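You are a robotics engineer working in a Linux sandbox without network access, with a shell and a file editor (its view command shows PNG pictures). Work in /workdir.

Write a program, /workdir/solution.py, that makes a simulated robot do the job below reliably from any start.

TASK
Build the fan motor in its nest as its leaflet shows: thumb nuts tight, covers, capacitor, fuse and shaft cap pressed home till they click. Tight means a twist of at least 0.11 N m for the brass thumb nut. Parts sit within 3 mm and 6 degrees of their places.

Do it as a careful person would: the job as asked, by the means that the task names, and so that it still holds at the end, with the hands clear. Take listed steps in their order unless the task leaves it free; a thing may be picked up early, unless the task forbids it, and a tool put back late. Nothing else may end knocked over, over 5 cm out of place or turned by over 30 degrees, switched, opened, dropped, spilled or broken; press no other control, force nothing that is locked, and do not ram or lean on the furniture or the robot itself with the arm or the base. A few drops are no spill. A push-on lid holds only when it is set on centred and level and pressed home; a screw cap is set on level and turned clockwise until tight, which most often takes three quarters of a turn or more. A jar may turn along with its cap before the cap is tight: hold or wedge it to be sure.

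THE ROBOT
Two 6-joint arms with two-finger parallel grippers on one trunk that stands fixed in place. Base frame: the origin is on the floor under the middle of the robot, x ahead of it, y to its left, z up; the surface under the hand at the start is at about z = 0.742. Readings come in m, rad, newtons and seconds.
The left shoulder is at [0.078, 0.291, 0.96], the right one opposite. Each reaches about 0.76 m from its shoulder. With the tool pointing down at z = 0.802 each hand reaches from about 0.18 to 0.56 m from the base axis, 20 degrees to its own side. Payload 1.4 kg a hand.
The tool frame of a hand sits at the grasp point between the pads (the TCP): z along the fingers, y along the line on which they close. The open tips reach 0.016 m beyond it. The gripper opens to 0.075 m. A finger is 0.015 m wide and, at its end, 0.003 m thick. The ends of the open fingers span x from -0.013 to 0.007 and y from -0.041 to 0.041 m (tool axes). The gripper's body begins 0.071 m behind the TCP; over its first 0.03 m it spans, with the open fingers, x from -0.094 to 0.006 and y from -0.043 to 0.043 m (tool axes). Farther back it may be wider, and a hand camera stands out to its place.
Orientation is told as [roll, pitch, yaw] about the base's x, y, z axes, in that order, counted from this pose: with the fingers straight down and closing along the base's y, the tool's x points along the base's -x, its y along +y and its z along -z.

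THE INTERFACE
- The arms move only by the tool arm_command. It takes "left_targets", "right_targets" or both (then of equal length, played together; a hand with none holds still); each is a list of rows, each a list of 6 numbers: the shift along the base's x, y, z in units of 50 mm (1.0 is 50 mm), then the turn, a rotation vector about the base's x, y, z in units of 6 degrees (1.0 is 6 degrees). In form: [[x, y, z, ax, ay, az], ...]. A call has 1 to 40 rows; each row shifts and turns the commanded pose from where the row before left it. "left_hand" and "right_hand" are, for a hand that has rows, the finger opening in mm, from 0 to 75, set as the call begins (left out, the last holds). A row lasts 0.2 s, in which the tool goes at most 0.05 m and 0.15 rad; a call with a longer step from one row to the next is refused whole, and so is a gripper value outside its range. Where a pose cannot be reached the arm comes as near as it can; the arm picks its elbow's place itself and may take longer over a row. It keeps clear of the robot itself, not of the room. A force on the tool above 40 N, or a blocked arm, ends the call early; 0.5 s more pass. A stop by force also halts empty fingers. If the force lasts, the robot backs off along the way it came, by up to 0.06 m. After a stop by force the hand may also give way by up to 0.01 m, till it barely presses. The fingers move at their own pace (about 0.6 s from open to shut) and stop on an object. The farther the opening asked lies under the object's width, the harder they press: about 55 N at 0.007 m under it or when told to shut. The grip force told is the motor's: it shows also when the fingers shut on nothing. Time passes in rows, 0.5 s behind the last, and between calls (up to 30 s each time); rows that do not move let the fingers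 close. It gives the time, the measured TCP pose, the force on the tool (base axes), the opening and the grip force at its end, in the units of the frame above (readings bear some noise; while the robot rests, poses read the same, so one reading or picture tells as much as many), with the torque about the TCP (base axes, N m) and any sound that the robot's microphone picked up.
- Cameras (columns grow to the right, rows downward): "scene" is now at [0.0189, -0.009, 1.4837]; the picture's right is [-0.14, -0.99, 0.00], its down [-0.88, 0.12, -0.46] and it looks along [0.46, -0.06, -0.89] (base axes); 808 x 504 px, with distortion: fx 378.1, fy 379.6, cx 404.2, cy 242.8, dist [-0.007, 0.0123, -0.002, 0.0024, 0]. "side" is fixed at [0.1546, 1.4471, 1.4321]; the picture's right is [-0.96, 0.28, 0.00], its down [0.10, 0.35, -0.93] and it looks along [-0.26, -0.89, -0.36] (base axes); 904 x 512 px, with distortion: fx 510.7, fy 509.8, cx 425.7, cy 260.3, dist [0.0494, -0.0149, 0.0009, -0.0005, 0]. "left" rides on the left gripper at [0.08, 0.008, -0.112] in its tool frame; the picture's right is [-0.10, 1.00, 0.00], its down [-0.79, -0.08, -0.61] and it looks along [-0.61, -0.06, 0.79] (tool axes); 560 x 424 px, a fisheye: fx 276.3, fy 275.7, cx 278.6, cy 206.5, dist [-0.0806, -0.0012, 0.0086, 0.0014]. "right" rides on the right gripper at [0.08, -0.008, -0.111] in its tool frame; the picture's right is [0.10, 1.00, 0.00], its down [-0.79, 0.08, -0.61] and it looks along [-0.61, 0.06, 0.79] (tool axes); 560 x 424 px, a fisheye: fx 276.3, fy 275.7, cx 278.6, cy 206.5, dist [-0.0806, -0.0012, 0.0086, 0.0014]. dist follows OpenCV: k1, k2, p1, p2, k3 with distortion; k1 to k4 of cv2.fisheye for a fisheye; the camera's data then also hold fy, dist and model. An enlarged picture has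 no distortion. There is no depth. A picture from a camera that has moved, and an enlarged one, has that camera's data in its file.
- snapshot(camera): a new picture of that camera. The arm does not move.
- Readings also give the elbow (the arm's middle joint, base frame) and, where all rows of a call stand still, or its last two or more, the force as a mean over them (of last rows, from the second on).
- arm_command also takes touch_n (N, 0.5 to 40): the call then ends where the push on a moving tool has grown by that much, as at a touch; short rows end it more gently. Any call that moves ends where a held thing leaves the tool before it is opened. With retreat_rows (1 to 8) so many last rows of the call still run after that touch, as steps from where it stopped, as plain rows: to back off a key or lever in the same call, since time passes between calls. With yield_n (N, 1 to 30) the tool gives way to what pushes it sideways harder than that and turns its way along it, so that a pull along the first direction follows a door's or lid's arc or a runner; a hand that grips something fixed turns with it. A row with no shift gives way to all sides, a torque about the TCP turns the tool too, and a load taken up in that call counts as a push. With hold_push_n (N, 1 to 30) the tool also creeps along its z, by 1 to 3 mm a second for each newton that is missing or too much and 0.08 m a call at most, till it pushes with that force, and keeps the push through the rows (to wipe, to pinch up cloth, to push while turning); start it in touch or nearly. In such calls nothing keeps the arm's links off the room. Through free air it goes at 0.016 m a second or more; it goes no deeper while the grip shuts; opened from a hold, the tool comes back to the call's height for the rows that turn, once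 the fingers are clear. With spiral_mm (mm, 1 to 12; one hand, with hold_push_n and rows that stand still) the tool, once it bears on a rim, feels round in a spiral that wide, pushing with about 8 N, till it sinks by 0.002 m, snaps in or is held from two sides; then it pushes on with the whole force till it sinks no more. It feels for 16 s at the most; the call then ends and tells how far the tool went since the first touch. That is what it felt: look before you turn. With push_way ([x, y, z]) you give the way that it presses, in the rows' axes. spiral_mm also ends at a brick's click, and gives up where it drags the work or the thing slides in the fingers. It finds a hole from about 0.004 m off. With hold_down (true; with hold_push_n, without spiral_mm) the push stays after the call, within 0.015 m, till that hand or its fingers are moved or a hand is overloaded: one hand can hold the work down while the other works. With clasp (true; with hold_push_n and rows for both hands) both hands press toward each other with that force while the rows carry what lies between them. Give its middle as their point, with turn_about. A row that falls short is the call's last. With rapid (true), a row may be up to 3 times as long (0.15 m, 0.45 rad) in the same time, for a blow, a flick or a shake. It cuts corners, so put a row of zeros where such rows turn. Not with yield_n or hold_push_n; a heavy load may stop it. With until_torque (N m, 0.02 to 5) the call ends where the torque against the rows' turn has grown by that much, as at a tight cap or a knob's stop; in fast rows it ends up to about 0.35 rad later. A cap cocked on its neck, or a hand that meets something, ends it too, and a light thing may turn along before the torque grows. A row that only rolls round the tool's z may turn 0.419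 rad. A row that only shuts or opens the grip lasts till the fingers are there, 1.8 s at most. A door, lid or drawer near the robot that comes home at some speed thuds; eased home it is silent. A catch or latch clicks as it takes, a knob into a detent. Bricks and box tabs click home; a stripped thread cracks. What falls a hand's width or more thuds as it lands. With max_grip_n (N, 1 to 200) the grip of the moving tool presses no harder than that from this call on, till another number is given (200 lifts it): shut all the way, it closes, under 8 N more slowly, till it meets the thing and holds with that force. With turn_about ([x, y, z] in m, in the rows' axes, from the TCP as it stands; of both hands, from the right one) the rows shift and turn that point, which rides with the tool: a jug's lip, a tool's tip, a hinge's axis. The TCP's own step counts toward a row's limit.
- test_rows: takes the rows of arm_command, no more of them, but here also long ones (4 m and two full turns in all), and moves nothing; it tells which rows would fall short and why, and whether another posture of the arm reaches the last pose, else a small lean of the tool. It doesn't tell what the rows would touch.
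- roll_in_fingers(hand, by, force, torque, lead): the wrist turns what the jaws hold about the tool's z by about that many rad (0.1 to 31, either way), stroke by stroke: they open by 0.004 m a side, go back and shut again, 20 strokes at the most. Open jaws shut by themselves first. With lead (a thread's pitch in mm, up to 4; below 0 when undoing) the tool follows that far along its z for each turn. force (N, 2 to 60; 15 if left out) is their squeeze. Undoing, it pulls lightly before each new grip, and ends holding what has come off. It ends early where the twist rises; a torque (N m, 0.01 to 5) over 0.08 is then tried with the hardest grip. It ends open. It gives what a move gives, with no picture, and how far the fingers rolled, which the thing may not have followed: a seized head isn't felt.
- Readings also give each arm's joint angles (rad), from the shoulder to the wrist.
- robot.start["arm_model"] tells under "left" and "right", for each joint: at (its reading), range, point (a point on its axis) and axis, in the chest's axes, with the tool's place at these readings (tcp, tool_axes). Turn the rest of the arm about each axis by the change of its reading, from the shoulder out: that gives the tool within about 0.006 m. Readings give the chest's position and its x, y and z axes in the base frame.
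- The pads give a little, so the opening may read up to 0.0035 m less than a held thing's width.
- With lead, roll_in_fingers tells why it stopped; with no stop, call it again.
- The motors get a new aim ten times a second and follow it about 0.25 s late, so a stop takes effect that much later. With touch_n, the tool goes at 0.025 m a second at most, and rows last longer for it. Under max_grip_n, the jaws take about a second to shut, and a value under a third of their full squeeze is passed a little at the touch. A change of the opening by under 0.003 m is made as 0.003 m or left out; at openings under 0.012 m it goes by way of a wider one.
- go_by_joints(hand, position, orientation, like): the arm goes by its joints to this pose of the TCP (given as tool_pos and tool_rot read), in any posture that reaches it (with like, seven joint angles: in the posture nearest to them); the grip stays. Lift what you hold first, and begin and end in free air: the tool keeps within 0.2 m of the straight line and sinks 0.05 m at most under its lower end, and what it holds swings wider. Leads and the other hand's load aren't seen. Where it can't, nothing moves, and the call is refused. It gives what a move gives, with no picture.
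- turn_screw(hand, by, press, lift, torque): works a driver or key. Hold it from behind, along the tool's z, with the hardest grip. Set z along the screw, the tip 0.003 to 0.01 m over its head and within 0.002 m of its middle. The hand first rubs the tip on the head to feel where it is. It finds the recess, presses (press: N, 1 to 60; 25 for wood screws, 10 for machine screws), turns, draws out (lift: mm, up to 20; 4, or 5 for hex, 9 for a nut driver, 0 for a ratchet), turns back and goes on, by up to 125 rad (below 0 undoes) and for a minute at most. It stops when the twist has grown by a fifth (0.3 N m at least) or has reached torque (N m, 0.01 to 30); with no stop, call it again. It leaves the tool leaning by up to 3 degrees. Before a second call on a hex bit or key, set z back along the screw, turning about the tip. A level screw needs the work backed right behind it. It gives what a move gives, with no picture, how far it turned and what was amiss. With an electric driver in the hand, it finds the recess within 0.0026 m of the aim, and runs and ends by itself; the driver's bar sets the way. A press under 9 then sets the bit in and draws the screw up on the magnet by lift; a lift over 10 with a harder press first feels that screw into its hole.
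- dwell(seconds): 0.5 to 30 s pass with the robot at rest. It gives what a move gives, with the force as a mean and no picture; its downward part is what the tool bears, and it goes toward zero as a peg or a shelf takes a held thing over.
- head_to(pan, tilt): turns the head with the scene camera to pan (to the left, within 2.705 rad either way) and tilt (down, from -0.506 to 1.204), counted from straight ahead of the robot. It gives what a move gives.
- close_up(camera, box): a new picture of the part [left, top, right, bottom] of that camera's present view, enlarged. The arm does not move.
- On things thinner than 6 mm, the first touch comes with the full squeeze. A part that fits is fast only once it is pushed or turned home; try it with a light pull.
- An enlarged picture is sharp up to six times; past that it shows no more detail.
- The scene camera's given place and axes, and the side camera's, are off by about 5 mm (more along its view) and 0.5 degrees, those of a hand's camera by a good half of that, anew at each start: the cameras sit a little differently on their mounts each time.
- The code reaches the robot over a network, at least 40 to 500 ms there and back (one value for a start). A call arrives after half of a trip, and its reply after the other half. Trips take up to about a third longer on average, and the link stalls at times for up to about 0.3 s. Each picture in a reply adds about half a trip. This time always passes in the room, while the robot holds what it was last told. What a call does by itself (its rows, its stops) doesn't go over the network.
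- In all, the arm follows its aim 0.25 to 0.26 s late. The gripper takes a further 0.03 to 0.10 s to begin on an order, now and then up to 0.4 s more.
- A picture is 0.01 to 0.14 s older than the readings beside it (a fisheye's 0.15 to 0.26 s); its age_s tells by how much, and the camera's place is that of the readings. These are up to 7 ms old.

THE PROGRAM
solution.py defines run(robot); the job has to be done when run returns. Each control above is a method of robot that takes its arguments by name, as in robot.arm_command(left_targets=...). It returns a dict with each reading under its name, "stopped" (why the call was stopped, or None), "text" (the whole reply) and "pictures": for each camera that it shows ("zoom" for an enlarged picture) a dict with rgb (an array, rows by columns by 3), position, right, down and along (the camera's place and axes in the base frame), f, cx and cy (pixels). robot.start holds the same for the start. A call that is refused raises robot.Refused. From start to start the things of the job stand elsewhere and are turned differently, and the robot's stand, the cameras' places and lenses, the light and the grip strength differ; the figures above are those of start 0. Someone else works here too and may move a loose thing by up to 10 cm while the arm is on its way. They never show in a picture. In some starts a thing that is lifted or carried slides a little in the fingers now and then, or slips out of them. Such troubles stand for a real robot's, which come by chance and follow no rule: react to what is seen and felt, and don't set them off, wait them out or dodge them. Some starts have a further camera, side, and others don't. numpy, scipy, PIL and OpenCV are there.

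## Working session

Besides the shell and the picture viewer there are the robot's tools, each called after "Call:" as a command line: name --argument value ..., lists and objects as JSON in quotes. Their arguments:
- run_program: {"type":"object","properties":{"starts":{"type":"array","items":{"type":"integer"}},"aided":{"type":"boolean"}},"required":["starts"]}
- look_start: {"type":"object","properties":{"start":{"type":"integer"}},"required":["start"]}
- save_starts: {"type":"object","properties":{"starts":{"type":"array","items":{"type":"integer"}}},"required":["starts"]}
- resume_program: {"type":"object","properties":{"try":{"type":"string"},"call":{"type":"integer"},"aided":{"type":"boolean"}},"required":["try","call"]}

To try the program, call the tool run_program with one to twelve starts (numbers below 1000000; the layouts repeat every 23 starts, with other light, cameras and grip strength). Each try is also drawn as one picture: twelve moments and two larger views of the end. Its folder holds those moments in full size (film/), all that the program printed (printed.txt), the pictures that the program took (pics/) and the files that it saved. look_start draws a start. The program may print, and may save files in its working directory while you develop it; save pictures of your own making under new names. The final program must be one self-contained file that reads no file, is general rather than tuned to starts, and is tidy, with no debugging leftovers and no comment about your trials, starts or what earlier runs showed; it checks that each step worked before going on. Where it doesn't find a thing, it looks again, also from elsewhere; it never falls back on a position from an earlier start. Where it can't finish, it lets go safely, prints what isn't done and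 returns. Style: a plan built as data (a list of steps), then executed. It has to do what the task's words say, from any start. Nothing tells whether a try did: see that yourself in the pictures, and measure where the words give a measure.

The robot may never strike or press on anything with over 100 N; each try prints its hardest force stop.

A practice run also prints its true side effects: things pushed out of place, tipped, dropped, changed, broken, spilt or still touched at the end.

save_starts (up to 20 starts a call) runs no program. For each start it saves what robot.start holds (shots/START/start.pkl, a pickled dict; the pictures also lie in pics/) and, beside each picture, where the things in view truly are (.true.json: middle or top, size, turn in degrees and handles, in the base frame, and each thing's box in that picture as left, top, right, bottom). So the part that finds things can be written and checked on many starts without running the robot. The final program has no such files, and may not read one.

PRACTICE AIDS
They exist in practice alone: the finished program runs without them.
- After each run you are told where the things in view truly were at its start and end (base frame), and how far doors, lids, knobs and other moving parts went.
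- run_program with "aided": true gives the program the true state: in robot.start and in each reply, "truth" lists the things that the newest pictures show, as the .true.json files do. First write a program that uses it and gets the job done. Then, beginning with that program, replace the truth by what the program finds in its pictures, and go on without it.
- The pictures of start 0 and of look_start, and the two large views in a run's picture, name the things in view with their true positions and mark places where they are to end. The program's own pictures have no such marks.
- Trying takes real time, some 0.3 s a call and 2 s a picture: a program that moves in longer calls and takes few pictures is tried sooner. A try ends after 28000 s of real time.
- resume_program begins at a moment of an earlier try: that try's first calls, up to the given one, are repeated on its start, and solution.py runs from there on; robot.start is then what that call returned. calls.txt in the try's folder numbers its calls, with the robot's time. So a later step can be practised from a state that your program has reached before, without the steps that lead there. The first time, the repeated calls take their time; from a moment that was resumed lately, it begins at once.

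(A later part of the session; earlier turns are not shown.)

Call:
run_program --starts '[140,143,146,150,151,152,154,155,157,158,159,160]'

```text
start 140: the program ran to its end; ended at 3782 s after 1326 calls; force stops 10, the hardest at 62 N; side effects: none; picture: runs/040_start140/film.png
truly, at the start (base frame, m): stator middle [0.425, 0.133, 0.763], turned -100.0 degrees; rotor middle [0.674, -0.06, 0.809], turned -100.0 degrees; front motor shield middle [0.643, -0.232, 0.756], turned 15.0 degrees; bronze bush middle [0.278, -0.043, 0.752], turned -5.0 degrees; felt ring middle [0.549, 0.079, 0.75], turned 139.0 degrees; red spacer middle [0.296, 0.035, 0.748], turned 85.0 degrees; bronze bush middle [0.456, -0.079, 0.752], turned 23.0 degrees; felt ring middle [0.372, 0.018, 0.75], turned 121.0 degrees; red spacer middle [0.416, -0.061, 0.748], turned -86.0 degrees; brass thumb nut middle [0.587, -0.134, 0.749], turned 159.0 degrees; brass thumb nut middle [0.533, -0.161, 0.749], turned 165.0 degrees; brass thumb nut middle [0.621, 0.012, 0.749], turned -139.0 degrees; brass thumb nut middle [0.559, -0.197, 0.749], turned 137.0 degrees; black bearing cover middle [0.359, -0.077, 0.754], turned -48.0 degrees; blue bearing cover middle [0.464, -0.137, 0.754], turned 134.0 degrees; black capacitor middle [0.504, -0.244, 0.751], turned 13.0 degrees
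truly, at the end (base frame, m): stator middle [0.511, -0.032, 0.801], turned -135.0 degrees; rotor middle [0.512, -0.032, 0.824], turned -102.0 degrees; front motor shield middle [0.512, -0.032, 0.824], turned 45.0 degrees; bronze bush middle [0.512, -0.032, 0.839], turned -19.0 degrees; felt ring middle [0.512, -0.032, 0.763], turned -158.0 degrees; red spacer middle [0.511, -0.032, 0.817], turned 84.0 degrees; bronze bush middle [0.511, -0.032, 0.765], turned -55.0 degrees; felt ring middle [0.512, -0.032, 0.837], turned 107.0 degrees; red spacer middle [0.512, -0.032, 0.784], turned -101.0 degrees; brass thumb nut middle [0.512, 0.013, 0.836], turned 127.0 degrees; brass thumb nut middle [0.467, -0.031, 0.836], turned 115.0 degrees; brass thumb nut middle [0.556, -0.032, 0.836], turned 168.0 degrees; brass thumb nut middle [0.512, -0.076, 0.836], turned 87.0 degrees; black bearing cover middle [0.512, -0.031, 0.768], turned -122.0 degrees; blue bearing cover middle [0.512, -0.032, 0.841], turned 149.0 degrees; black capacitor middle [0.558, -0.078, 0.77], turned -46.0 degrees
done 1326 calls

start 143: the program ran to its end; ended at 1408 s after 702 calls; force stops 0; side effects: none; picture: runs/040_start143/film.png
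truly, at the start (base frame, m): stator middle [0.464, -0.129, 0.763], turned 150.0 degrees; rotor middle [0.473, -0.407, 0.809], turned -87.0 degrees; front motor shield middle [0.371, -0.5, 0.756], turned 88.0 degrees; bronze bush middle [0.244, -0.21, 0.752], turned 135.0 degrees; felt ring middle [0.215, -0.105, 0.75], turned -11.0 degrees; red spacer middle [0.472, -0.291, 0.748], turned -45.0 degrees; bronze bush middle [0.185, -0.378, 0.752], turned 108.0 degrees; felt ring middle [0.344, -0.082, 0.75], turned 122.0 degrees; red spacer middle [0.188, -0.228, 0.748], turned -141.0 degrees; brass thumb nut middle [0.265, -0.44, 0.749], turned 103.0 degrees; brass thumb nut middle [0.219, -0.157, 0.749], turned -162.0 degrees; brass thumb nut middle [0.33, -0.431, 0.749], turned 33.0 degrees; brass thumb nut middle [0.22, -0.421, 0.749], turned -81.0 degrees; black bearing cover middle [0.294, -0.199, 0.754], turned -83.0 degrees; blue bearing cover middle [0.242, -0.306, 0.754], turned 90.0 degrees; black capacitor middle [0.294, -0.379, 0.751], turned -66.0 degrees
truly, at the end (base frame, m): stator middle [0.39, -0.283, 0.801], turned -180.0 degrees; rotor middle [0.454, -0.099, 0.765], turned 151.0 degrees; front motor shield middle [0.371, -0.5, 0.756], turned 88.0 degrees; bronze bush middle [0.39, -0.283, 0.765], turned 104.0 degrees; felt ring middle [0.215, -0.105, 0.75], turned -11.0 degrees; red spacer middle [0.393, -0.283, 0.785], turned 52.0 degrees; bronze bush middle [0.185, -0.378, 0.752], turned 108.0 degrees; felt ring middle [0.391, -0.283, 0.763], turned 164.0 degrees; red spacer middle [0.188, -0.228, 0.748], turned -141.0 degrees; brass thumb nut middle [0.265, -0.44, 0.749], turned 103.0 degrees; brass thumb nut middle [0.219, -0.157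, 0.749], turned -162.0 degrees; brass thumb nut middle [0.33, -0.431, 0.749], turned 33.0 degrees; brass thumb nut middle [0.22, -0.421, 0.749], turned -81.0 degrees; black bearing cover middle [0.391, -0.283, 0.768], turned -69.0 degrees; blue bearing cover middle [0.242, -0.306, 0.754], turned 90.0 degrees; black capacitor middle [0.391, -0.349, 0.77], turned 90.0 degrees
GAVE UP at 16 set the rotor in call 702
done 702 calls

start 146: the program ran to its end; ended at 2500 s after 945 calls; force stops 0; side effects: none; picture: runs/040_start146/film.png
truly, at the start (base frame, m): stator middle [0.544, 0.117, 0.763], turned -114.0 degrees; rotor middle [0.611, -0.262, 0.809], turned -133.0 degrees; front motor shield middle [0.472, -0.286, 0.756], turned -108.0 degrees; bronze bush middle [0.483, 0.028, 0.752], turned 119.0 degrees; felt ring middle [0.35, 0.1, 0.75], turned 65.0 degrees; red spacer middle [0.652, 0.048, 0.748], turned 165.0 degrees; bronze bush middle [0.453, -0.067, 0.752], turned 0.0 degrees; felt ring middle [0.381, -0.299, 0.75], turned 59.0 degrees; red spacer middle [0.438, 0.09, 0.748], turned 52.0 degrees; brass thumb nut middle [0.362, -0.195, 0.749], turned 79.0 degrees; brass thumb nut middle [0.442, 0.027, 0.749], turned 154.0 degrees; brass thumb nut middle [0.565, -0.341, 0.749], turned 22.0 degrees; brass thumb nut middle [0.354, -0.096, 0.749], turned -120.0 degrees; black bearing cover middle [0.404, -0.043, 0.754], turned 84.0 degrees; blue bearing cover middle [0.427, -0.137, 0.754], turned -158.0 degrees; black capacitor middle [0.644, -0.174, 0.751], turned 63.0 degrees
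truly, at the end (base frame, m): stator middle [0.539, -0.084, 0.801], turned -90.0 degrees; rotor middle [0.539, -0.084, 0.824], turned -103.0 degrees; front motor shield middle [0.539, -0.084, 0.824], turned -90.0 degrees; bronze bush middle [0.539, -0.084, 0.839], turned 89.0 degrees; felt ring middle [0.539, -0.084, 0.763], turned 57.0 degrees; red spacer middle [0.539, -0.085, 0.784], turned 121.0 degrees; bronze bush middle [0.539, -0.085, 0.765], turned 30.0 degrees; felt ring middle [0.539, -0.084, 0.837], turned 92.0 degrees; red spacer middle [0.539, -0.085, 0.817], turned 37.0 degrees; brass thumb nut middle [0.508, -0.053, 0.836], turned 51.0 degrees; brass thumb nut middle [0.571, -0.116, 0.836], turned 97.0 degrees; brass thumb nut middle [0.508, -0.116, 0.836], turned 22.0 degrees; brass thumb nut middle [0.571, -0.053, 0.836], turned -153.0 degrees; black bearing cover middle [0.539, -0.084, 0.768], turned 98.0 degrees; blue bearing cover middle [0.539, -0.084, 0.841], turned -158.0 degrees; black capacitor middle [0.539, -0.15, 0.77], turned -90.0 degrees
done 945 calls

start 150: the program ran to its end; ended at 5566 s after 1886 calls; force stops 0; side effects: none; picture: runs/040_start150/film.png
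truly, at the start (base frame, m): stator middle [0.446, 0.083, 0.763], turned 127.0 degrees; rotor middle [0.76, -0.158, 0.809], turned 172.0 degrees; front motor shield middle [0.636, -0.243, 0.756], turned -61.0 degrees; bronze bush middle [0.259, -0.015, 0.752], turned 141.0 degrees; felt ring middle [0.411, -0.194, 0.75], turned 9.0 degrees; red spacer middle [0.52, -0.308, 0.748], turned 19.0 degrees; bronze bush middle [0.59, 0.044, 0.752], turned -90.0 degrees; felt ring middle [0.38, 0.02, 0.75], turned 107.0 degrees; red spacer middle [0.48, -0.229, 0.748], turned -151.0 degrees; brass thumb nut middle [0.551, 0.076, 0.749], turned 86.0 degrees; brass thumb nut middle [0.787, -0.155, 0.749], turned -166.0 degrees; brass thumb nut middle [0.632, -0.007, 0.749], turned -35.0 degrees; brass thumb nut middle [0.528, -0.186, 0.749], turned -69.0 degrees; black bearing cover middle [0.473, -0.144, 0.754], turned -1.0 degrees; blue bearing cover middle [0.614, -0.357, 0.754], turned 28.0 degrees; black capacitor middle [0.383, -0.122, 0.751], turned 19.0 degrees
truly, at the end (base frame, m): stator middle [0.547, -0.066, 0.801], turned 135.0 degrees; rotor middle [0.547, -0.066, 0.824], turned -154.0 degrees; front motor shield middle [0.548, -0.066, 0.824], turned -45.0 degrees; bronze bush middle [0.259, -0.015, 0.752], turned 141.0 degrees; felt ring middle [0.548, -0.066, 0.763], turned -50.0 degrees; red spacer middle [0.548, -0.065, 0.817], turned 51.0 degrees; bronze bush middle [0.547, -0.066, 0.765], turned -147.0 degrees; felt ring middle [0.38, 0.02, 0.75], turned 107.0 degrees; red spacer middle [0.547, -0.066, 0.784], turned -151.0 degrees; brass thumb nut middle [0.451, -0.039, 0.763], turned 0.0 degrees; brass thumb nut middle [0.787, -0.155, 0.749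], turned -166.0 degrees; brass thumb nut middle [0.592, -0.066, 0.836], turned 0.0 degrees; brass thumb nut middle [0.547, -0.021, 0.836], turned -122.0 degrees; black bearing cover middle [0.547, -0.066, 0.768], turned -27.0 degrees; blue bearing cover middle [0.614, -0.357, 0.754], turned 28.0 degrees; black capacitor middle [0.594, -0.112, 0.77], turned -45.0 degrees
GAVE UP at 22 screw the thumb nut tight call 1803
GAVE UP at 23 set the nut in call 1886
done 1886 calls

start 151: the program ran to its end; ended at 3179 s after 1178 calls; force stops 0; side effects: none; picture: runs/040_start151/film.png
truly, at the start (base frame, m): stator middle [0.359, 0.226, 0.763], turned -45.0 degrees; rotor middle [0.576, 0.197, 0.809], turned 113.0 degrees; front motor shield middle [0.599, -0.045, 0.756], turned -57.0 degrees; bronze bush middle [0.438, -0.053, 0.752], turned -101.0 degrees; felt ring middle [0.285, 0.112, 0.75], turned -122.0 degrees; red spacer middle [0.401, -0.093, 0.748], turned -78.0 degrees; bronze bush middle [0.224, 0.102, 0.752], turned 164.0 degrees; felt ring middle [0.445, 0.304, 0.75], turned 105.0 degrees; red spacer middle [0.34, 0.088, 0.748], turned 123.0 degrees; brass thumb nut middle [0.618, 0.134, 0.749], turned 15.0 degrees; brass thumb nut middle [0.719, -0.075, 0.749], turned -6.0 degrees; brass thumb nut middle [0.477, 0.258, 0.749], turned 24.0 degrees; brass thumb nut middle [0.554, -0.224, 0.749], turned -68.0 degrees; black bearing cover middle [0.593, -0.177, 0.754], turned 104.0 degrees; blue bearing cover middle [0.399, 0.058, 0.754], turned 74.0 degrees; black capacitor middle [0.514, -0.117, 0.751], turned -130.0 degrees
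truly, at the end (base frame, m): stator middle [0.513, 0.11, 0.801], turned -45.0 degrees; rotor middle [0.512, 0.11, 0.824], turned 113.0 degrees; front motor shield middle [0.511, 0.11, 0.824], turned -45.0 degrees; bronze bush middle [0.512, 0.11, 0.765], turned -57.0 degrees; felt ring middle [0.511, 0.11, 0.837], turned -93.0 degrees; red spacer middle [0.511, 0.11, 0.817], turned -33.0 degrees; bronze bush middle [0.511, 0.11, 0.839], turned -61.0 degrees; felt ring middle [0.512, 0.109, 0.763], turned 112.0 degrees; red spacer middle [0.512, 0.11, 0.784], turned 153.0 degrees; brass thumb nut middle [0.557, 0.11, 0.836], turned -32.0 degrees; brass thumb nut middle [0.468, 0.11, 0.836], turned -14.0 degrees; brass thumb nut middle [0.512, 0.154, 0.836], turned -31.0 degrees; brass thumb nut middle [0.512, 0.065, 0.836], turned -76.0 degrees; black bearing cover middle [0.512, 0.11, 0.768], turned 88.0 degrees; blue bearing cover middle [0.511, 0.11, 0.841], turned 76.0 degrees; black capacitor middle [0.559, 0.063, 0.77], turned -45.0 degrees
done 1178 calls

start 152: the program ran to its end; ended at 1072 s after 370 calls; force stops 0; side effects: none; picture: runs/040_start152/film.png
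truly, at the start (base frame, m): stator middle [0.506, 0.231, 0.763], turned 48.0 degrees; rotor middle [0.749, -0.013, 0.764], turned 177.0 degrees; front motor shield middle [0.527, -0.118, 0.756], turned 47.0 degrees; bronze bush middle [0.415, 0.152, 0.752], turned 128.0 degrees; felt ring middle [0.419, 0.014, 0.75], turned 15.0 degrees; red spacer middle [0.402, 0.283, 0.748], turned 71.0 degrees; bronze bush middle [0.499, 0.072, 0.752], turned 90.0 degrees; felt ring middle [0.476, -0.004, 0.75], turned -175.0 degrees; red spacer middle [0.424, -0.187, 0.748], turned 65.0 degrees; brass thumb nut middle [0.615, -0.208, 0.749], turned 35.0 degrees; brass thumb nut middle [0.629, 0.187, 0.749], turned -111.0 degrees; brass thumb nut middle [0.37, 0.101, 0.749], turned 92.0 degrees; brass thumb nut middle [0.525, -0.009, 0.749], turned -96.0 degrees; black bearing cover middle [0.477, 0.124, 0.754], turned 0.0 degrees; blue bearing cover middle [0.691, 0.14, 0.754], turned 4.0 degrees; black capacitor middle [0.397, -0.11, 0.751], turned 105.0 degrees
truly, at the end (base frame, m): stator middle [0.506, 0.231, 0.763], turned 48.0 degrees; rotor middle [0.749, -0.013, 0.764], turned 177.0 degrees; front motor shield middle [0.527, -0.118, 0.756], turned 47.0 degrees; bronze bush middle [0.415, 0.152, 0.752], turned 128.0 degrees; felt ring middle [0.419, 0.014, 0.75], turned 15.0 degrees; red spacer middle [0.601, 0.06, 0.786], turned 55.0 degrees; bronze bush middle [0.59, 0.066, 0.766], turned 76.0 degrees; felt ring middle [0.59, 0.066, 0.763], turned -172.0 degrees; red spacer middle [0.424, -0.187, 0.748], turned 65.0 degrees; brass thumb nut middle [0.615, -0.208, 0.749], turned 35.0 degrees; brass thumb nut middle [0.629, 0.187, 0.749], turned -111.0 degrees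; brass thumb nut middle [0.37, 0.101, 0.749], turned 92.0 degrees; brass thumb nut middle [0.525, -0.009, 0.749], turned -96.0 degrees; black bearing cover middle [0.59, 0.066, 0.768], turned 14.0 degrees; blue bearing cover middle [0.691, 0.14, 0.754], turned 4.0 degrees; black capacitor middle [0.59, 0.0, 0.77], turned -89.0 degrees
GAVE UP at 4 press the fuse home call 147
GAVE UP at 13 set the spacer in call 370
done 370 calls

start 154: the program ran to its end; ended at 2915 s after 1126 calls; force stops 0; side effects: none; picture: runs/040_start154/film.png
truly, at the start (base frame, m): stator middle [0.327, 0.041, 0.763], turned -38.0 degrees; rotor middle [0.436, -0.218, 0.809], turned -66.0 degrees; front motor shield middle [0.554, -0.226, 0.756], turned 129.0 degrees; bronze bush middle [0.444, 0.098, 0.752], turned -81.0 degrees; felt ring middle [0.417, 0.173, 0.75], turned 34.0 degrees; red spacer middle [0.351, -0.106, 0.748], turned 106.0 degrees; bronze bush middle [0.316, -0.057, 0.752], turned -88.0 degrees; felt ring middle [0.246, -0.009, 0.75], turned 51.0 degrees; red spacer middle [0.308, -0.134, 0.748], turned 170.0 degrees; brass thumb nut middle [0.564, 0.043, 0.749], turned -158.0 degrees; brass thumb nut middle [0.445, -0.107, 0.749], turned -122.0 degrees; brass thumb nut middle [0.599, -0.172, 0.749], turned 139.0 degrees; brass thumb nut middle [0.499, -0.15, 0.749], turned -137.0 degrees; black bearing cover middle [0.657, -0.046, 0.754], turned 74.0 degrees; blue bearing cover middle [0.378, -0.036, 0.754], turned 178.0 degrees; black capacitor middle [0.392, -0.149, 0.751], turned 46.0 degrees
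truly, at the end (base frame, m): stator middle [0.511, -0.032, 0.801], turned -45.0 degrees; rotor middle [0.511, -0.032, 0.824], turned -50.0 degrees; front motor shield middle [0.512, -0.033, 0.824], turned 135.0 degrees; bronze bush middle [0.512, -0.032, 0.765], turned -126.0 degrees; felt ring middle [0.512, -0.032, 0.763], turned 51.0 degrees; red spacer middle [0.512, -0.032, 0.784], turned 78.0 degrees; bronze bush middle [0.511, -0.033, 0.839], turned -133.0 degrees; felt ring middle [0.512, -0.033, 0.837], turned -8.0 degrees; red spacer middle [0.511, -0.032, 0.817], turned -159.0 degrees; brass thumb nut middle [0.556, -0.032, 0.836], turned 177.0 degrees; brass thumb nut middle [0.512, 0.013, 0.836], turned -148.0 degrees; brass thumb nut middle [0.512, -0.076, 0.836], turned 70.0 degrees; brass thumb nut middle [0.467, -0.032, 0.836], turned 175.0 degrees; black bearing cover middle [0.512, -0.032, 0.768], turned 133.0 degrees; blue bearing cover middle [0.512, -0.033, 0.841], turned 163.0 degrees; black capacitor middle [0.558, -0.078, 0.77], turned -45.0 degrees
done 1126 calls

start 155: the program ran to its end; ended at 3255 s after 1304 calls; force stops 0; side effects: none; picture: runs/040_start155/film.png
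truly, at the start (base frame, m): stator middle [0.357, 0.084, 0.763], turned 136.0 degrees; rotor middle [0.518, -0.318, 0.809], turned -140.0 degrees; front motor shield middle [0.607, -0.152, 0.756], turned 47.0 degrees; bronze bush middle [0.39, 0.146, 0.752], turned 161.0 degrees; felt ring middle [0.529, 0.076, 0.75], turned -108.0 degrees; red spacer middle [0.655, -0.259, 0.748], turned 176.0 degrees; bronze bush middle [0.299, -0.077, 0.752], turned 132.0 degrees; felt ring middle [0.258, -0.025, 0.75], turned -36.0 degrees; red spacer middle [0.51, -0.252, 0.748], turned -141.0 degrees; brass thumb nut middle [0.471, -0.217, 0.749], turned 54.0 degrees; brass thumb nut middle [0.601, -0.327, 0.749], turned 82.0 degrees; brass thumb nut middle [0.565, -0.212, 0.749], turned 105.0 degrees; brass thumb nut middle [0.753, -0.153, 0.749], turned 66.0 degrees; black bearing cover middle [0.435, -0.166, 0.754], turned 169.0 degrees; blue bearing cover middle [0.342, -0.037, 0.754], turned -132.0 degrees; black capacitor middle [0.401, -0.085, 0.751], turned -148.0 degrees
truly, at the end (base frame, m): stator middle [0.513, -0.031, 0.801], turned 135.0 degrees; rotor middle [0.512, -0.031, 0.824], turned -104.0 degrees; front motor shield middle [0.513, -0.03, 0.824], turned 135.0 degrees; bronze bush middle [0.512, -0.031, 0.765], turned 102.0 degrees; felt ring middle [0.513, -0.031, 0.763], turned -169.0 degrees; red spacer middle [0.512, -0.032, 0.817], turned -154.0 degrees; bronze bush middle [0.512, -0.031, 0.839], turned 118.0 degrees; felt ring middle [0.513, -0.03, 0.837], turned -79.0 degrees; red spacer middle [0.513, -0.031, 0.784], turned 82.0 degrees; brass thumb nut middle [0.513, 0.013, 0.836], turned 5.0 degrees; brass thumb nut middle [0.513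, -0.076, 0.836], turned 63.0 degrees; brass thumb nut middle [0.557, -0.031, 0.836], turned 99.0 degrees; brass thumb nut middle [0.468, -0.031, 0.836], turned 56.0 degrees; black bearing cover middle [0.513, -0.031, 0.768], turned 127.0 degrees; blue bearing cover middle [0.513, -0.03, 0.841], turned -147.0 degrees; black capacitor middle [0.559, -0.078, 0.77], turned 135.0 degrees
done 1304 calls

start 157: the program ran to its end; ended at 1309 s after 566 calls; force stops 0; side effects: none; picture: runs/040_start157/film.png
truly, at the start (base frame, m): stator middle [0.453, 0.304, 0.763], turned 54.0 degrees; rotor middle [0.778, 0.018, 0.809], turned 125.0 degrees; front motor shield middle [0.648, 0.024, 0.756], turned -55.0 degrees; bronze bush middle [0.431, 0.214, 0.752], turned -35.0 degrees; felt ring middle [0.281, 0.205, 0.75], turned 135.0 degrees; red spacer middle [0.682, 0.176, 0.748], turned -28.0 degrees; bronze bush middle [0.431, 0.047, 0.752], turned -85.0 degrees; felt ring middle [0.369, 0.245, 0.75], turned -98.0 degrees; red spacer middle [0.403, 0.003, 0.748], turned 124.0 degrees; brass thumb nut middle [0.638, 0.206, 0.749], turned -12.0 degrees; brass thumb nut middle [0.664, -0.142, 0.749], turned -113.0 degrees; brass thumb nut middle [0.612, -0.136, 0.749], turned 41.0 degrees; brass thumb nut middle [0.435, -0.018, 0.749], turned -52.0 degrees; black bearing cover middle [0.303, 0.134, 0.754], turned -169.0 degrees; blue bearing cover middle [0.459, 0.107, 0.754], turned -2.0 degrees; black capacitor middle [0.545, -0.008, 0.751], turned 151.0 degrees
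truly, at the end (base frame, m): stator middle [0.547, 0.147, 0.801], turned 45.0 degrees; rotor middle [0.778, 0.018, 0.809], turned 125.0 degrees; front motor shield middle [0.648, 0.024, 0.756], turned -55.0 degrees; bronze bush middle [0.547, 0.146, 0.765], turned -19.0 degrees; felt ring middle [0.281, 0.205, 0.75], turned 135.0 degrees; red spacer middle [0.547, 0.146, 0.784], turned -10.0 degrees; bronze bush middle [0.431, 0.047, 0.752], turned -85.0 degrees; felt ring middle [0.547, 0.146, 0.763], turned 22.0 degrees; red spacer middle [0.403, 0.003, 0.748], turned 124.0 degrees; brass thumb nut middle [0.638, 0.206, 0.749], turned -12.0 degrees; brass thumb nut middle [0.664, -0.142, 0.749], turned -113.0 degrees; brass thumb nut middle [0.612, -0.136, 0.749], turned 41.0 degrees; brass thumb nut middle [0.435, -0.018, 0.749], turned -52.0 degrees; black bearing cover middle [0.547, 0.146, 0.768], turned -64.0 degrees; blue bearing cover middle [0.459, 0.107, 0.754], turned -2.0 degrees; black capacitor middle [0.593, 0.099, 0.771], turned 135.0 degrees
GAVE UP at 3 set the fuse in call 119
GAVE UP at 5 set the capacitor in call 224
GAVE UP at 16 set the rotor in call 566
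done 566 calls

start 158: the program ran to its end; ended at 1537 s after 639 calls; force stops 0; side effects: none; picture: runs/040_start158/film.png
truly, at the start (base frame, m): stator middle [0.457, 0.224, 0.763], turned -142.0 degrees; rotor middle [0.645, -0.313, 0.765], turned 21.0 degrees; front motor shield middle [0.591, -0.106, 0.756], turned 49.0 degrees; bronze bush middle [0.392, 0.105, 0.752], turned -128.0 degrees; felt ring middle [0.295, 0.098, 0.75], turned -113.0 degrees; red spacer middle [0.323, -0.089, 0.748], turned 53.0 degrees; bronze bush middle [0.381, 0.052, 0.752], turned -171.0 degrees; felt ring middle [0.486, -0.081, 0.75], turned -83.0 degrees; red spacer middle [0.585, 0.092, 0.748], turned -88.0 degrees; brass thumb nut middle [0.622, 0.147, 0.749], turned -25.0 degrees; brass thumb nut middle [0.624, -0.18, 0.749], turned 4.0 degrees; brass thumb nut middle [0.735, -0.114, 0.749], turned 17.0 degrees; brass thumb nut middle [0.56, -0.178, 0.749], turned -35.0 degrees; black bearing cover middle [0.554, 0.18, 0.754], turned -39.0 degrees; blue bearing cover middle [0.349, -0.017, 0.754], turned -143.0 degrees; black capacitor middle [0.353, 0.171, 0.751], turned 140.0 degrees
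truly, at the end (base frame, m): stator middle [0.511, 0.04, 0.801], turned -135.0 degrees; rotor middle [0.511, 0.04, 0.824], turned 33.0 degrees; front motor shield middle [0.657, 0.063, 0.756], turned 46.0 degrees; bronze bush middle [0.392, 0.105, 0.752], turned -128.0 degrees; felt ring middle [0.295, 0.098, 0.75], turned -113.0 degrees; red spacer middle [0.323, -0.089, 0.748], turned 53.0 degrees; bronze bush middle [0.511, 0.04, 0.765], turned -145.0 degrees; felt ring middle [0.511, 0.04, 0.763], turned -112.0 degrees; red spacer middle [0.511, 0.039, 0.784], turned -69.0 degrees; brass thumb nut middle [0.622, 0.147, 0.749], turned -25.0 degrees; brass thumb nut middle [0.624, -0.18, 0.749], turned 4.0 degrees; brass thumb nut middle [0.735, -0.114, 0.749], turned 17.0 degrees; brass thumb nut middle [0.56, -0.178, 0.749], turned -35.0 degrees; black bearing cover middle [0.511, 0.04, 0.768], turned 21.0 degrees; blue bearing cover middle [0.349, -0.017, 0.754], turned -143.0 degrees; black capacitor middle [0.558, -0.007, 0.77], turned -45.0 degrees
GAVE UP at 17 set the spacer in call 639
done 639 calls

start 159: the program ran to its end; ended at 3125 s after 1013 calls; force stops 0; side effects: none; picture: runs/040_start159/film.png
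truly, at the start (base frame, m): stator middle [0.452, 0.342, 0.763], turned -149.0 degrees; rotor middle [0.576, 0.24, 0.809], turned 150.0 degrees; front motor shield middle [0.597, 0.04, 0.756], turned -116.0 degrees; bronze bush middle [0.362, 0.328, 0.752], turned -134.0 degrees; felt ring middle [0.258, 0.239, 0.75], turned -105.0 degrees; red spacer middle [0.427, 0.027, 0.748], turned -2.0 degrees; bronze bush middle [0.453, -0.079, 0.752], turned 3.0 degrees; felt ring middle [0.384, 0.238, 0.75], turned -36.0 degrees; red spacer middle [0.666, 0.221, 0.748], turned 65.0 degrees; brass thumb nut middle [0.293, 0.121, 0.749], turned -33.0 degrees; brass thumb nut middle [0.538, -0.051, 0.749], turned -20.0 degrees; brass thumb nut middle [0.319, 0.191, 0.749], turned -176.0 degrees; brass thumb nut middle [0.445, 0.063, 0.749], turned 24.0 degrees; black bearing cover middle [0.368, 0.141, 0.754], turned -137.0 degrees; blue bearing cover middle [0.343, 0.065, 0.754], turned 177.0 degrees; black capacitor middle [0.659, -0.041, 0.751], turned 148.0 degrees
truly, at the end (base frame, m): stator middle [0.513, 0.181, 0.801], turned 135.0 degrees; rotor middle [0.512, 0.181, 0.824], turned 135.0 degrees; front motor shield middle [0.513, 0.182, 0.824], turned -135.0 degrees; bronze bush middle [0.513, 0.181, 0.765], turned 135.0 degrees; felt ring middle [0.258, 0.239, 0.75], turned -105.0 degrees; red spacer middle [0.513, 0.181, 0.784], turned -64.0 degrees; bronze bush middle [0.453, -0.079, 0.752], turned 3.0 degrees; felt ring middle [0.513, 0.181, 0.763], turned -173.0 degrees; red spacer middle [0.512, 0.181, 0.817], turned -12.0 degrees; brass thumb nut middle [0.468, 0.181, 0.836], turned -10.0 degrees; brass thumb nut middle [0.513, 0.136, 0.836],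 turned -24.0 degrees; brass thumb nut middle [0.513, 0.226, 0.836], turned 178.0 degrees; brass thumb nut middle [0.557, 0.181, 0.836], turned 5.0 degrees; black bearing cover middle [0.513, 0.181, 0.768], turned -166.0 degrees; blue bearing cover middle [0.343, 0.065, 0.754], turned 177.0 degrees; black capacitor middle [0.559, 0.134, 0.77], turned 134.0 degrees
GAVE UP at 27 set the bush in call 1013
done 1013 calls

start 160: the program ran to its end; ended at 4025 s after 1522 calls; force stops 0; side effects: none; picture: runs/040_start160/film.png
truly, at the start (base frame, m): stator middle [0.412, 0.029, 0.763], turned 142.0 degrees; rotor middle [0.759, -0.195, 0.809], turned 0.0 degrees; front motor shield middle [0.639, -0.312, 0.756], turned 142.0 degrees; bronze bush middle [0.327, 0.05, 0.752], turned 2.0 degrees; felt ring middle [0.519, -0.256, 0.75], turned -129.0 degrees; red spacer middle [0.461, -0.251, 0.748], turned 41.0 degrees; bronze bush middle [0.298, 0.007, 0.752], turned -90.0 degrees; felt ring middle [0.592, 0.082, 0.75], turned -26.0 degrees; red spacer middle [0.378, -0.144, 0.748], turned -175.0 degrees; brass thumb nut middle [0.466, -0.157, 0.749], turned 176.0 degrees; brass thumb nut middle [0.422, -0.171, 0.749], turned -133.0 degrees; brass thumb nut middle [0.306, -0.048, 0.749], turned 136.0 degrees; brass thumb nut middle [0.768, -0.234, 0.749], turned 94.0 degrees; black bearing cover middle [0.61, -0.198, 0.754], turned 149.0 degrees; blue bearing cover middle [0.688, -0.051, 0.754], turned 132.0 degrees; black capacitor middle [0.417, -0.104, 0.751], turned -173.0 degrees
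truly, at the end (base frame, m): stator middle [0.547, -0.067, 0.801], turned 135.0 degrees; rotor middle [0.547, -0.067, 0.824], turned 17.0 degrees; front motor shield middle [0.547, -0.067, 0.824], turned -135.0 degrees; bronze bush middle [0.547, -0.067, 0.765], turned -58.0 degrees; felt ring middle [0.547, -0.067, 0.837], turned -97.0 degrees; red spacer middle [0.546, -0.067, 0.817], turned 58.0 degrees; bronze bush middle [0.547, -0.067, 0.839], turned -134.0 degrees; felt ring middle [0.548, -0.067, 0.763], turned 6.0 degrees; red spacer middle [0.547, -0.067, 0.784], turned 168.0 degrees; brass thumb nut middle [0.592, -0.067, 0.836], turned 157.0 degrees; brass thumb nut middle [0.547, -0.022, 0.836], turned -177.0 degrees; brass thumb nut middle [0.503, -0.067, 0.836], turned 59.0 degrees; brass thumb nut middle [0.547, -0.111, 0.836], turned 84.0 degrees; black bearing cover middle [0.547, -0.067, 0.768], turned 104.0 degrees; blue bearing cover middle [0.547, -0.067, 0.841], turned 132.0 degrees; black capacitor middle [0.594, -0.114, 0.77], turned 135.0 degrees
done 1522 calls
```

```bash
cd /workdir; cat dev/s.sh dev/l.sh; bash dev/s.sh 040 2>&1 | cut -c1-200 | head -150
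```

```text
#!/bin/bash
# s.sh RUN : one line per step
python3 - "$@" <<'P'
import sys,glob,re
for d in sorted(sum((glob.glob(f'/workdir/runs/{a}*') for a in sys.argv[1:]),[])):
    print('#',d.split('/')[-1]);out=[]
    for l in open(d+'/log.txt'):
        m=re.match(r'(\d+) (\d+)s +(.*)',l)
        if not m:
            if 'Error' in l and out:out[-1]+=' '+l.strip()[:100]
            continue
        n,t,x=m.groups()
        if x.startswith('==== STEP'):
            w=x.split();out.append(f"{w[2]}@{n} {w[5] if w[3]=='set' else w[3]}")
        elif not out:continue
        elif x.startswith('PLAN'):
            p=re.search(r'(left|right) pitch (\S+) final (\w)',x);out[-1]+=' '+(p[1][0]+p[2]+('' if p[3]=='T' else '*') if p else 'NONE') if 'open' not in x or 'held' not in x else ''
        elif 'enter.rub' in x:out[-1]+='r'
        elif 'enter.glide' in x:out[-1]+='^'
        elif x.startswith('TWIST'):w=x.split();out[-1]+=f' tw{w[1]}/{w[3]}'
        elif x.startswith('OTHERWISE'):out[-1]+=f' OTHERWISE@{n}'
        elif 'thumb.rub' in x:out[-1]+=' THUMB'
        elif x.startswith('STOPPED'):out[-1]+='T' if 'torque' in x else f' [{n} stop '+x.split('): ')[-1][:22]+']'
        elif x.startswith('TEXT heard'):out[-1]+=' ('+x[12:30].strip()+')'
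        elif x.startswith('PRINT'):out[-1]+=f' !{n} '+x[6:70].replace('Trouble: ','')
        elif x.startswith('SURVEY'):out[-1]+=' '+x[7:]
    print('; '.join(re.sub(r's{4,}',lambda m:f's{len(m[0])}',o) for o in out if not re.fullmatch(r'\S+ press',o)),'| end',n,t+'s')
P
#!/bin/bash
# l.sh RUN from to [grep -v pattern]
awk -v a=$2 -v b=$3 '$1+0>=a && $1+0<=b && $1~/^[0-9]+$/' /workdir/runs/$1*/log.txt | grep -Ev "${4:-zzzz}" | sed -E 's/^([0-9]+) [0-9]+s +/\1 /; s/ +/ /g; s/\[ /[/g; s/ \]/]/g; s/-0\. /0 /g; s/-0\.\]/0]/g; s/\. / /g; s/\.\]/]/g' | cut -c1-150
# 040_start140
0@0 find lost []; 1@6 find; 2@14 find; 3@23 fuse l22>22* l-34>56 l-33>60^r !62 the fuse is not in the fingers l59>-31* lost [] l-34>56 l-34>59^r !94 the fuse is not in the fingers l57>-32* lost [] l-3
# 040_start143
0@0 find lost ['bush']; 1@6 find; 2@15 find; 3@24 fuse r14>14* r-38>52* r4>4 r3>6^r (snap); 5@88 capacitor r46>-44* r8>8 r7>8^r (snap); 7@141 bush r16>16 r16>16^^r; 9@175 felt r-16>-16 r-16>-17^; 11@2
# 040_start146
0@0 find lost []; 1@6 find; 2@15 find; 3@24 fuse r18>18* l-38>52* l32>32 l32>32^r (snap); 5@88 capacitor NONE NONE r30>30 lost [] r-30>60 r-31>61^r (snap); 7@148 bush r16>16 r16>16^^r; 9@179 felt r-16
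# 040_start150
0@0 find lost ['rotor', 'nut']; 1@6 find; 2@14 find; 3@23 fuse r30>30* l50>-40* l28>28 l28>29^rr (snap); 5@101 capacitor r50>-40* r32>32 r32>32^rrrrr; 6@161 press THUMB (snap); 7@176 bush l24>24* r20>
# 040_start151
0@0 find lost []; 1@6 find; 2@14 find; 3@24 fuse l10>10* l-38>52* l28>28 l28>32^^rr (snap); 5@85 capacitor r14>14* l50>-40* r36>36 r36>36^r; 6@164 press THUMB THUMB THUMB THUMB THUMB [248 stop the arm
# 040_start152
0@0 find lost []; 1@6 find; 2@14 find; 3@24 fuse r14>14* r-38>52* l32>32 l33>35^r^^r; 4@97 press THUMB !120 the fuse is not in its seat lost [] l52>-38* OTHERWISE@130 NONE NONE NONE NONE NONE !130 no 
# 040_start154
0@0 find lost []; 1@6 find; 2@14 find; 3@23 fuse r22>22* !25 the fuse is not where it was lost [] r22>22* r-38>52 r-38>53^rr (snap); 5@84 capacitor l30>30* r50>-40* r20>20 r20>20^r; 6@157 press THUMB 
# 040_start155
0@0 find lost []; 1@6 find; 2@14 find; 3@23 fuse r22>22* l50>-40* l28>28 l29>29^r (snap); 5@91 capacitor l-2>-2* l-38>52* r24>24 r24>24^^r; 6@152 press THUMB (snap); 7@167 bush r20>20 r20>20^r; 9@200 
# 040_start157
0@0 find lost []; 1@6 find; 2@14 find; 3@24 fuse NONE NONE l54>54 !39 the fingers do not get down to the fuse lost [] NONE NONE l53>53 !58 the fingers do not get down to the fuse lost [] NONE NONE l53
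# 040_start158
0@0 find lost []; 1@6 find; 2@14 find; 3@23 fuse r-38>52* l28>28 !44 the fuse is not where it was lost [] r12>12* l28>28 l29>29^r (snap); 5@99 capacitor l2>2* r50>-40* r28>28 r28>30^r; 6@158 press THU
# 040_start159
0@0 find lost []; 1@6 find; 2@14 find; 3@24 fuse r10>10* l50>-40* l28>28 l28>28^^rrrrrrr (snap); 5@106 capacitor r54>54* r10>10* l50>-40* [158 stop the held thing left th] !159 stopped in row 5 (left 
# 040_start160
0@0 find lost []; 1@6 find; 2@15 find; 3@24 fuse r26>26* r-34>56 r-34>-25* r-34>56 r-34>-25* r-34>56 r-33>53 !89 the hand's camera does not find the nest r53>53* lost [] r4>4 r4>5^r (snap); 5@137 capa
```

```bash
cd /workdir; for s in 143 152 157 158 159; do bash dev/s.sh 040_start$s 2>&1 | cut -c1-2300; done
```

```text
# 040_start143
0@0 find lost ['bush']; 1@6 find; 2@15 find; 3@24 fuse r14>14* r-38>52* r4>4 r3>6^r (snap); 5@88 capacitor r46>-44* r8>8 r7>8^r (snap); 7@141 bush r16>16 r16>16^^r; 9@175 felt r-16>-16 r-16>-17^; 11@200 black r-20>-20 r-20>-20^; 12@225 press THUMB (snap); 13@240 spacer r8>8 r9>8^^r; 14@269 gather; 15@269 stator r24>24 r24>24^^; 16@290 rotor r12>12 r12>10^^r^^r^^r^^r^^r^^r^^r^^r^^r^^r^^r^^r !385 the rotor does not go in r9>20* lost ['bush'] r-2>-2* !406 the rotor is not in the fingers r-2>13* lost ['bush'] r14>14* l-34>56 l-35>55^^r^^r^^r^^r^^r^^r^^r^^r^^r^^r^^r^^r !544 the rotor does not go in l53>-37* lost ['bush'] l-34>56 !561 the rotor is not where it was lost ['rotor', 'bush'] l-31>60 l-29>60^^r^^r^^r^^r^^r^^r^^r^^r^^r^^r^^r^^r !690 the rotor does not go in l61>-29* lost ['bush'] | end 702 1408s
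# 040_start152
0@0 find lost []; 1@6 find; 2@14 find; 3@24 fuse r14>14* r-38>52* l32>32 l33>35^r^^r; 4@97 press THUMB !120 the fuse is not in its seat lost [] l52>-38* OTHERWISE@130 NONE NONE NONE NONE NONE !130 no grasp brings the fuse to its place lost [] NONE NONE NONE NONE NONE !135 no grasp brings the fuse to its place lost [] NONE NONE NONE NONE NONE !139 no grasp brings the fuse to its place lost [] NONE NONE NONE NONE NONE !143 no grasp brings the fuse to its place lost []; 5@147 capacitor r2>2* r-30>60 r-30>58^rrr (snap); 7@199 bush l24>24 l24>24^r; 9@232 felt r56>56 [240 stop the held thing left th] r56>56^r; 11@260 black r56>56 r55>56^^r; 12@285 press THUMB (snap); 13@300 spacer l24>24 l24>24^r !335 the spacer does not sit right lost [] l40>28 !349 the fingers did not close on the spacer lost [] l40>28 OTHERWISE@357 NONE NONE NONE NONE NONE !357 no grasp brings the spacer to its place lost [] NONE NONE NONE NONE NONE !362 no grasp brings the spacer to its place lost [] NONE NONE NONE NONE NONE !366 no grasp brings the spacer to its place lost [] | end 370 1007s
# 040_start157
0@0 find lost []; 1@6 find; 2@14 find; 3@24 fuse NONE NONE l54>54 !39 the fingers do not get down to the fuse lost [] NONE NONE l53>53 !58 the fingers do not get down to the fuse lost [] NONE NONE l53>53 !79 the fingers do not get down to the fuse lost [] NONE NONE l53>53 !96 the fingers do not get down to the fuse lost [] NONE NONE l53>53 !114 the fingers do not get down to the fuse lost []; 5@119 capacitor r34>34* l50>-40* r48>48 r48>48^rrr !203 the capacitor is not in its seat lost [] NONE NONE NONE NONE NONE !208 no grasp brings the capacitor to its place lost [] NONE NONE NONE NONE NONE !212 no grasp brings the capacitor to its place lost [] NONE NONE NONE NONE NONE !216 no grasp brings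 the capacitor to its place lost [] NONE NONE NONE NONE NONE !220 no grasp brings the capacitor to its place lost []; 7@224 bush l16>16 l16>16^r; 9@256 felt l-16>-16 [269 stop the held thing left th] l-16>-16^; 11@285 black l-20>-20 l-20>-19^^rr; 12@313 press THUMB (snap); 13@327 spacer l40>40 l41>40^rrrrrrrrrrrr !384 the spacer does not go in l40>40* lost [] l16>16 l16>15^r; 14@420 gather NONE l53>53 !431 the fingers do not get down to the fuse lost [] NONE l53>53 !446 the fingers do not get down to the fuse lost [] NONE l53>53 !466 the fingers do not get down to the fuse lost [] NONE l53>53 !486 the fingers do not get down to the fuse lost [] NONE l53>53 lost [] NONE NONE NONE NONE NONE NONE NONE NONE; 15@517 stator l24>24 l23>24^r; 16@545 rotor NONE NONE NONE NONE NONE !545 no grasp brings the rotor to its place lost [] NONE NONE NONE NONE NONE !550 no grasp brings the rotor to its place lost [] NONE NONE NONE NONE NONE !554 no grasp brings the rotor to its place lost [] NONE NONE NONE NONE NONE !558 no grasp brings the rotor to its place lost [] NONE NONE NONE NONE NONE !562 no grasp brings the rotor to its place lost [] | end 566 1260s
# 040_start158
0@0 find lost []; 1@6 find; 2@14 find; 3@23 fuse r-38>52* l28>28 !44 the fuse is not where it was lost [] r12>12* l28>28 l29>29^r (snap); 5@99 capacitor l2>2* r50>-40* r28>28 r28>30^r; 6@158 press THUMB THUMB THUMB THUMB THUMB THUMB !267 the capacitor does not go home lost [] NONE NONE r-19>-19 OTHERWISE@275 NONE NONE NONE NONE r45>45 !288 the fingers do not get down to the capacitor lost [] NONE NONE NONE NONE r47>47 !305 the fingers do not get down to the capacitor lost [] NONE NONE NONE l44>44 NONE NONE NONE NONE r43>43 lost [] r28>28 r28>28^r THUMB (snap); 7@392 bush l16>16 l15>16^r; 9@428 felt r56>56 [435 stop the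 held thing left th] r56>56^r; 11@455 black l56>56 l56>57^^; 12@483 press THUMB (snap); 13@497 spacer l20>20 l20>20^^rr; 14@523 gather; 15@523 stator l24>24 l24>24^r; 16@547 rotor r-14>76 !560 the fingers do not get down to the rotor lost [] r-23>68 r-21>67^^; 17@589 spacer l24>24 !593 the spacer is not where it was lost [] l24>24 !601 the spacer is not where it was lost ['spacer'] l24>24 !612 the spacer is not where it was lost ['spacer'] l24>24 !623 the spacer is not where it was lost ['spacer'] l24>24 !634 the spacer is not where it was lost ['spacer'] | end 639 1537s
# 040_start159
0@0 find lost []; 1@6 find; 2@14 find; 3@24 fuse r10>10* l50>-40* l28>28 l28>28^^rrrrrrr (snap); 5@106 capacitor r54>54* r10>10* l50>-40* [158 stop the held thing left th] !159 stopped in row 5 (left hand): the held thing left the t lost [] r10>10* l50>-40* l12>12 l12>12^r (snap); 7@230 bush l12>12 l13>12^r; 9@266 felt l-16>-16 [279 stop the held thing left th] l-15>-16^; 11@297 black l-16>-16 l-14>-14^rrr; 12@328 press THUMB (snap); 13@343 spacer NONE NONE NONE NONE NONE NONE NONE NONE NONE NONE l48>48 !359 the fingers did not close on the spacer lost [] NONE NONE NONE NONE NONE NONE NONE NONE NONE NONE l48>48 lost [] l8>8 l8>8^^r; 14@414 gather NONE l45>45 lost []; 15@442 stator l24>24 l24>24^; 16@465 rotor l16>16 l16>16^^r; 17@494 spacer l24>24 l25>24^^; 18@516 shield l32>32 l32>32^r^^; 19@552 nut l16>16 l17>17^^; 20@575 screw tw0.253/86; 21@655 nut l12>12 l12>12^; 22@684 screw tw0.184/109; 23@751 nut l12>12 l12>12^^; 24@775 screw tw0.148/176; 25@840 nut l32>32 l32>32^^; 26@870 screw tw0.012/94 tw0.250/94; 27@965 bush l20>20 !967 the bush is not where it was lost [] l20>20 !975 the bush is not where it was lost ['bush'] l20>20 !986 the bush is not where it was lost ['bush'] l20>20 !997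 the bush is not where it was lost ['bush'] l20>20 !1008 the bush is not where it was lost ['bush'] | end 1013 3122s
```

```bash
cd /workdir && for s in 140 150 160; do bash dev/s.sh 040_start$s 2>&1 | cut -c1-3000; done; for s in 146 151 154 155; do echo $s $(grep -c snap runs/040_start$s/log.txt) $(grep PRINT runs/040_start$s/log.txt | cut -d' ' -f1,4- | cut -c1-70| tr '\n' ';'); done
```

```text
# 040_start140
0@0 find lost []; 1@6 find; 2@14 find; 3@23 fuse l22>22* l-34>56 l-33>60^r !62 the fuse is not in the fingers l59>-31* lost [] l-34>56 l-34>59^r !94 the fuse is not in the fingers l57>-32* lost [] l-34>56 l-33>60^r !124 the fuse is not in the fingers l59>-31* lost [] l-34>56 l-34>58^r [157 stop the force on the tool ]^ [159 stop the force on the tool ] [161 stop the force on the tool ] [163 stop the force on the tool ] [165 stop the force on the tool ]^ [167 stop the force on the tool ]r [171 stop the force on the tool ]r [175 stop the force on the tool ]r [179 stop the force on the tool ]r [183 stop the force on the tool ]r !187 the hand's camera does not find the nest l68>-13* lost [] r50>-40* l28>28 l29>29^r (snap); 5@260 capacitor r2>2* r50>-40* r20>20 r20>22^r; 6@322 press THUMB (snap); 7@337 bush r16>16 r16>17^r; 9@377 felt l56>56 [386 stop the held thing left th] l57>56^; 11@402 black r-20>-20 r-20>-20^; 12@426 press THUMB (snap); 13@440 spacer r20>20 r20>20^r; 14@466 gather NONE NONE NONE r53>53 OTHERWISE@469 NONE NONE NONE r54>54 lost []; 15@495 stator r24>24 r24>24^^r; 16@523 rotor r44>44 r45>44^^; 17@546 spacer r24>24 r25>24^; 18@573 shield r28>28 r29>28^^r^^; 19@607 nut l40>40 l39>40^^rr; 20@637 screw tw0.160/19; 21@924 nut r24>24 r23>24^rr; 22@954 screw tw0.131/120; 23@1019 nut r12>12 r12>12^r; 24@1050 screw tw0.185/142; 25@1106 nut r12>12 r12>12^rrr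; 26@1136 screw tw0.153/109; 27@1203 bush r24>24 r23>24^; 29@1231 felt r24>24 [1243 stop the held thing left th] r25>24^^; 31@1258 blue r24>24 r24>24^^^^ (snap); 33@1290 shaft l-34>56 OTHERWISE@1293 l-22>68 l-22>69^r (snap); 35@1325 put | end 1326 3782s
# 040_start150
0@0 find lost ['rotor', 'nut']; 1@6 find; 2@14 find; 3@23 fuse r30>30* l50>-40* l28>28 l28>29^rr (snap); 5@101 capacitor r50>-40* r32>32 r32>32^rrrrr; 6@161 press THUMB (snap); 7@176 bush l24>24* r20>20 r19>20^^r; 9@228 felt r-16>-16 [234 stop the held thing left th] r-16>-16^^; 11@253 black r-20>-20 r-19>-19^^r; 12@280 press THUMB (snap); 13@295 spacer r20>20 r20>20^^r; 14@320 gather; 15@320 stator r24>24 r23>24^; 16@343 rotor l23>18* !374 the rotor is not where it was lost ['rotor'] r64>64 r62>63^^; 17@418 spacer r28>28 r28>28^r; 18@446 shield r32>32 r31>32^^^^r; 19@473 nut l48>48 l47>47^; 20@501 screw tw0.168/22; 21@1000 nut r28>28 r29>29^r; 22@1026 screw tw0.000/120 tw0.000/120 tw0.000/120 tw0.000/120 tw0.000/120 tw0.000/120 tw0.000/120 tw0.000/120 !1244 the nut does not come tight lost [] tw0.000/120 tw0.000/120 tw0.000/120 tw0.000/120 tw0.000/120 tw0.000/120 tw0.000/120 tw0.000/120 !1381 the nut does not come tight lost [] tw0.000/120 tw0.000/120 tw0.000/120 tw0.000/120 tw0.000/120 tw0.000/120 tw0.000/120 tw0.000/120 !1520 the nut does not come tight lost [] tw0.000/120 tw0.000/120 tw0.000/120 tw0.000/120 tw0.000/120 tw0.000/120 tw0.000/120 tw0.000/120 !1660 the nut does not come tight lost [] tw0.000/120 tw0.000/120 tw0.000/120 tw0.000/120 tw0.000/120 tw0.000/120 tw0.000/120 tw0.000/120 !1798 the nut does not come tight lost []; 23@1803 nut l24>24 l25>25^r^^ (thud) !1861 the nut is not in its seat lost ['nut'] l28>28 OTHERWISE@1869 NONE NONE NONE NONE NONE !1869 no grasp brings the nut to its place lost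 ['nut'] NONE NONE NONE NONE NONE !1874 no grasp brings the nut to its place lost ['nut'] NONE NONE NONE NONE NONE !1878 no grasp brings the nut to its place lost ['nut'] NONE NONE NONE NONE NONE !1882 no grasp brings the nut to its place lost ['nut'] | end 1886 5525s
# 040_start160
0@0 find lost []; 1@6 find; 2@15 find; 3@24 fuse r26>26* r-34>56 r-34>-25* r-34>56 r-34>-25* r-34>56 r-33>53 !89 the hand's camera does not find the nest r53>53* lost [] r4>4 r4>5^r (snap); 5@137 capacitor r18>18* l50>-40* r32>32 r30>32^r; 6@210 press THUMB (snap); 7@225 bush r16>16 r16>17^^r; 9@258 felt l56>56 l57>57^r; 11@289 black r56>56 r56>56^r; 12@316 press THUMB (snap); 13@331 spacer r16>16 r16>16^r; 14@357 gather NONE l38>38 lost []; 15@378 stator r24>24 r24>24^^r; 16@403 rotor r56>56 r56>57^^; 17@427 spacer r24>24 r24>24^r; 18@456 shield r28>28 r28>28^^^; 19@487 nut r28>28 r28>29^; 20@509 screw tw0.180/22; 21@748 nut r24>24 r24>24^; 22@768 screw tw0.208/109; 23@903 nut r12>12 r11>12^^; 24@928 screw tw0.216/146; 25@984 nut r56>56 r57>56^^; 26@1009 screw tw0.006/105 tw0.013/105 tw0.038/105 tw0.020/105 tw0.012/105 tw0.000/105 tw0.000/105 tw0.028/105 !1267 the nut does not come tight lost [] tw0.043/105 tw0.186/105; 27@1381 bush r24>24 r24>24^; 29@1416 felt r24>24 [1427 stop the held thing left th] r25>25^^; 31@1445 blue r48>48 r48>48^^^^r (snap); 33@1490 shaft r-34>56 r-34>56^ (snap); 35@1521 put | end 1522 4025s
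146 5 294 Trouble: the fingers do not get down to the shaft cap;
151 5 275 Trouble: the capacitor does not go home;494 Trouble: stopped in row 6 (left hand): the held thing left the too;
154 5 25 Trouble: the fuse is not where it was;348 Trouble: something is in the way where the stand was to be set dow;
155 5
```

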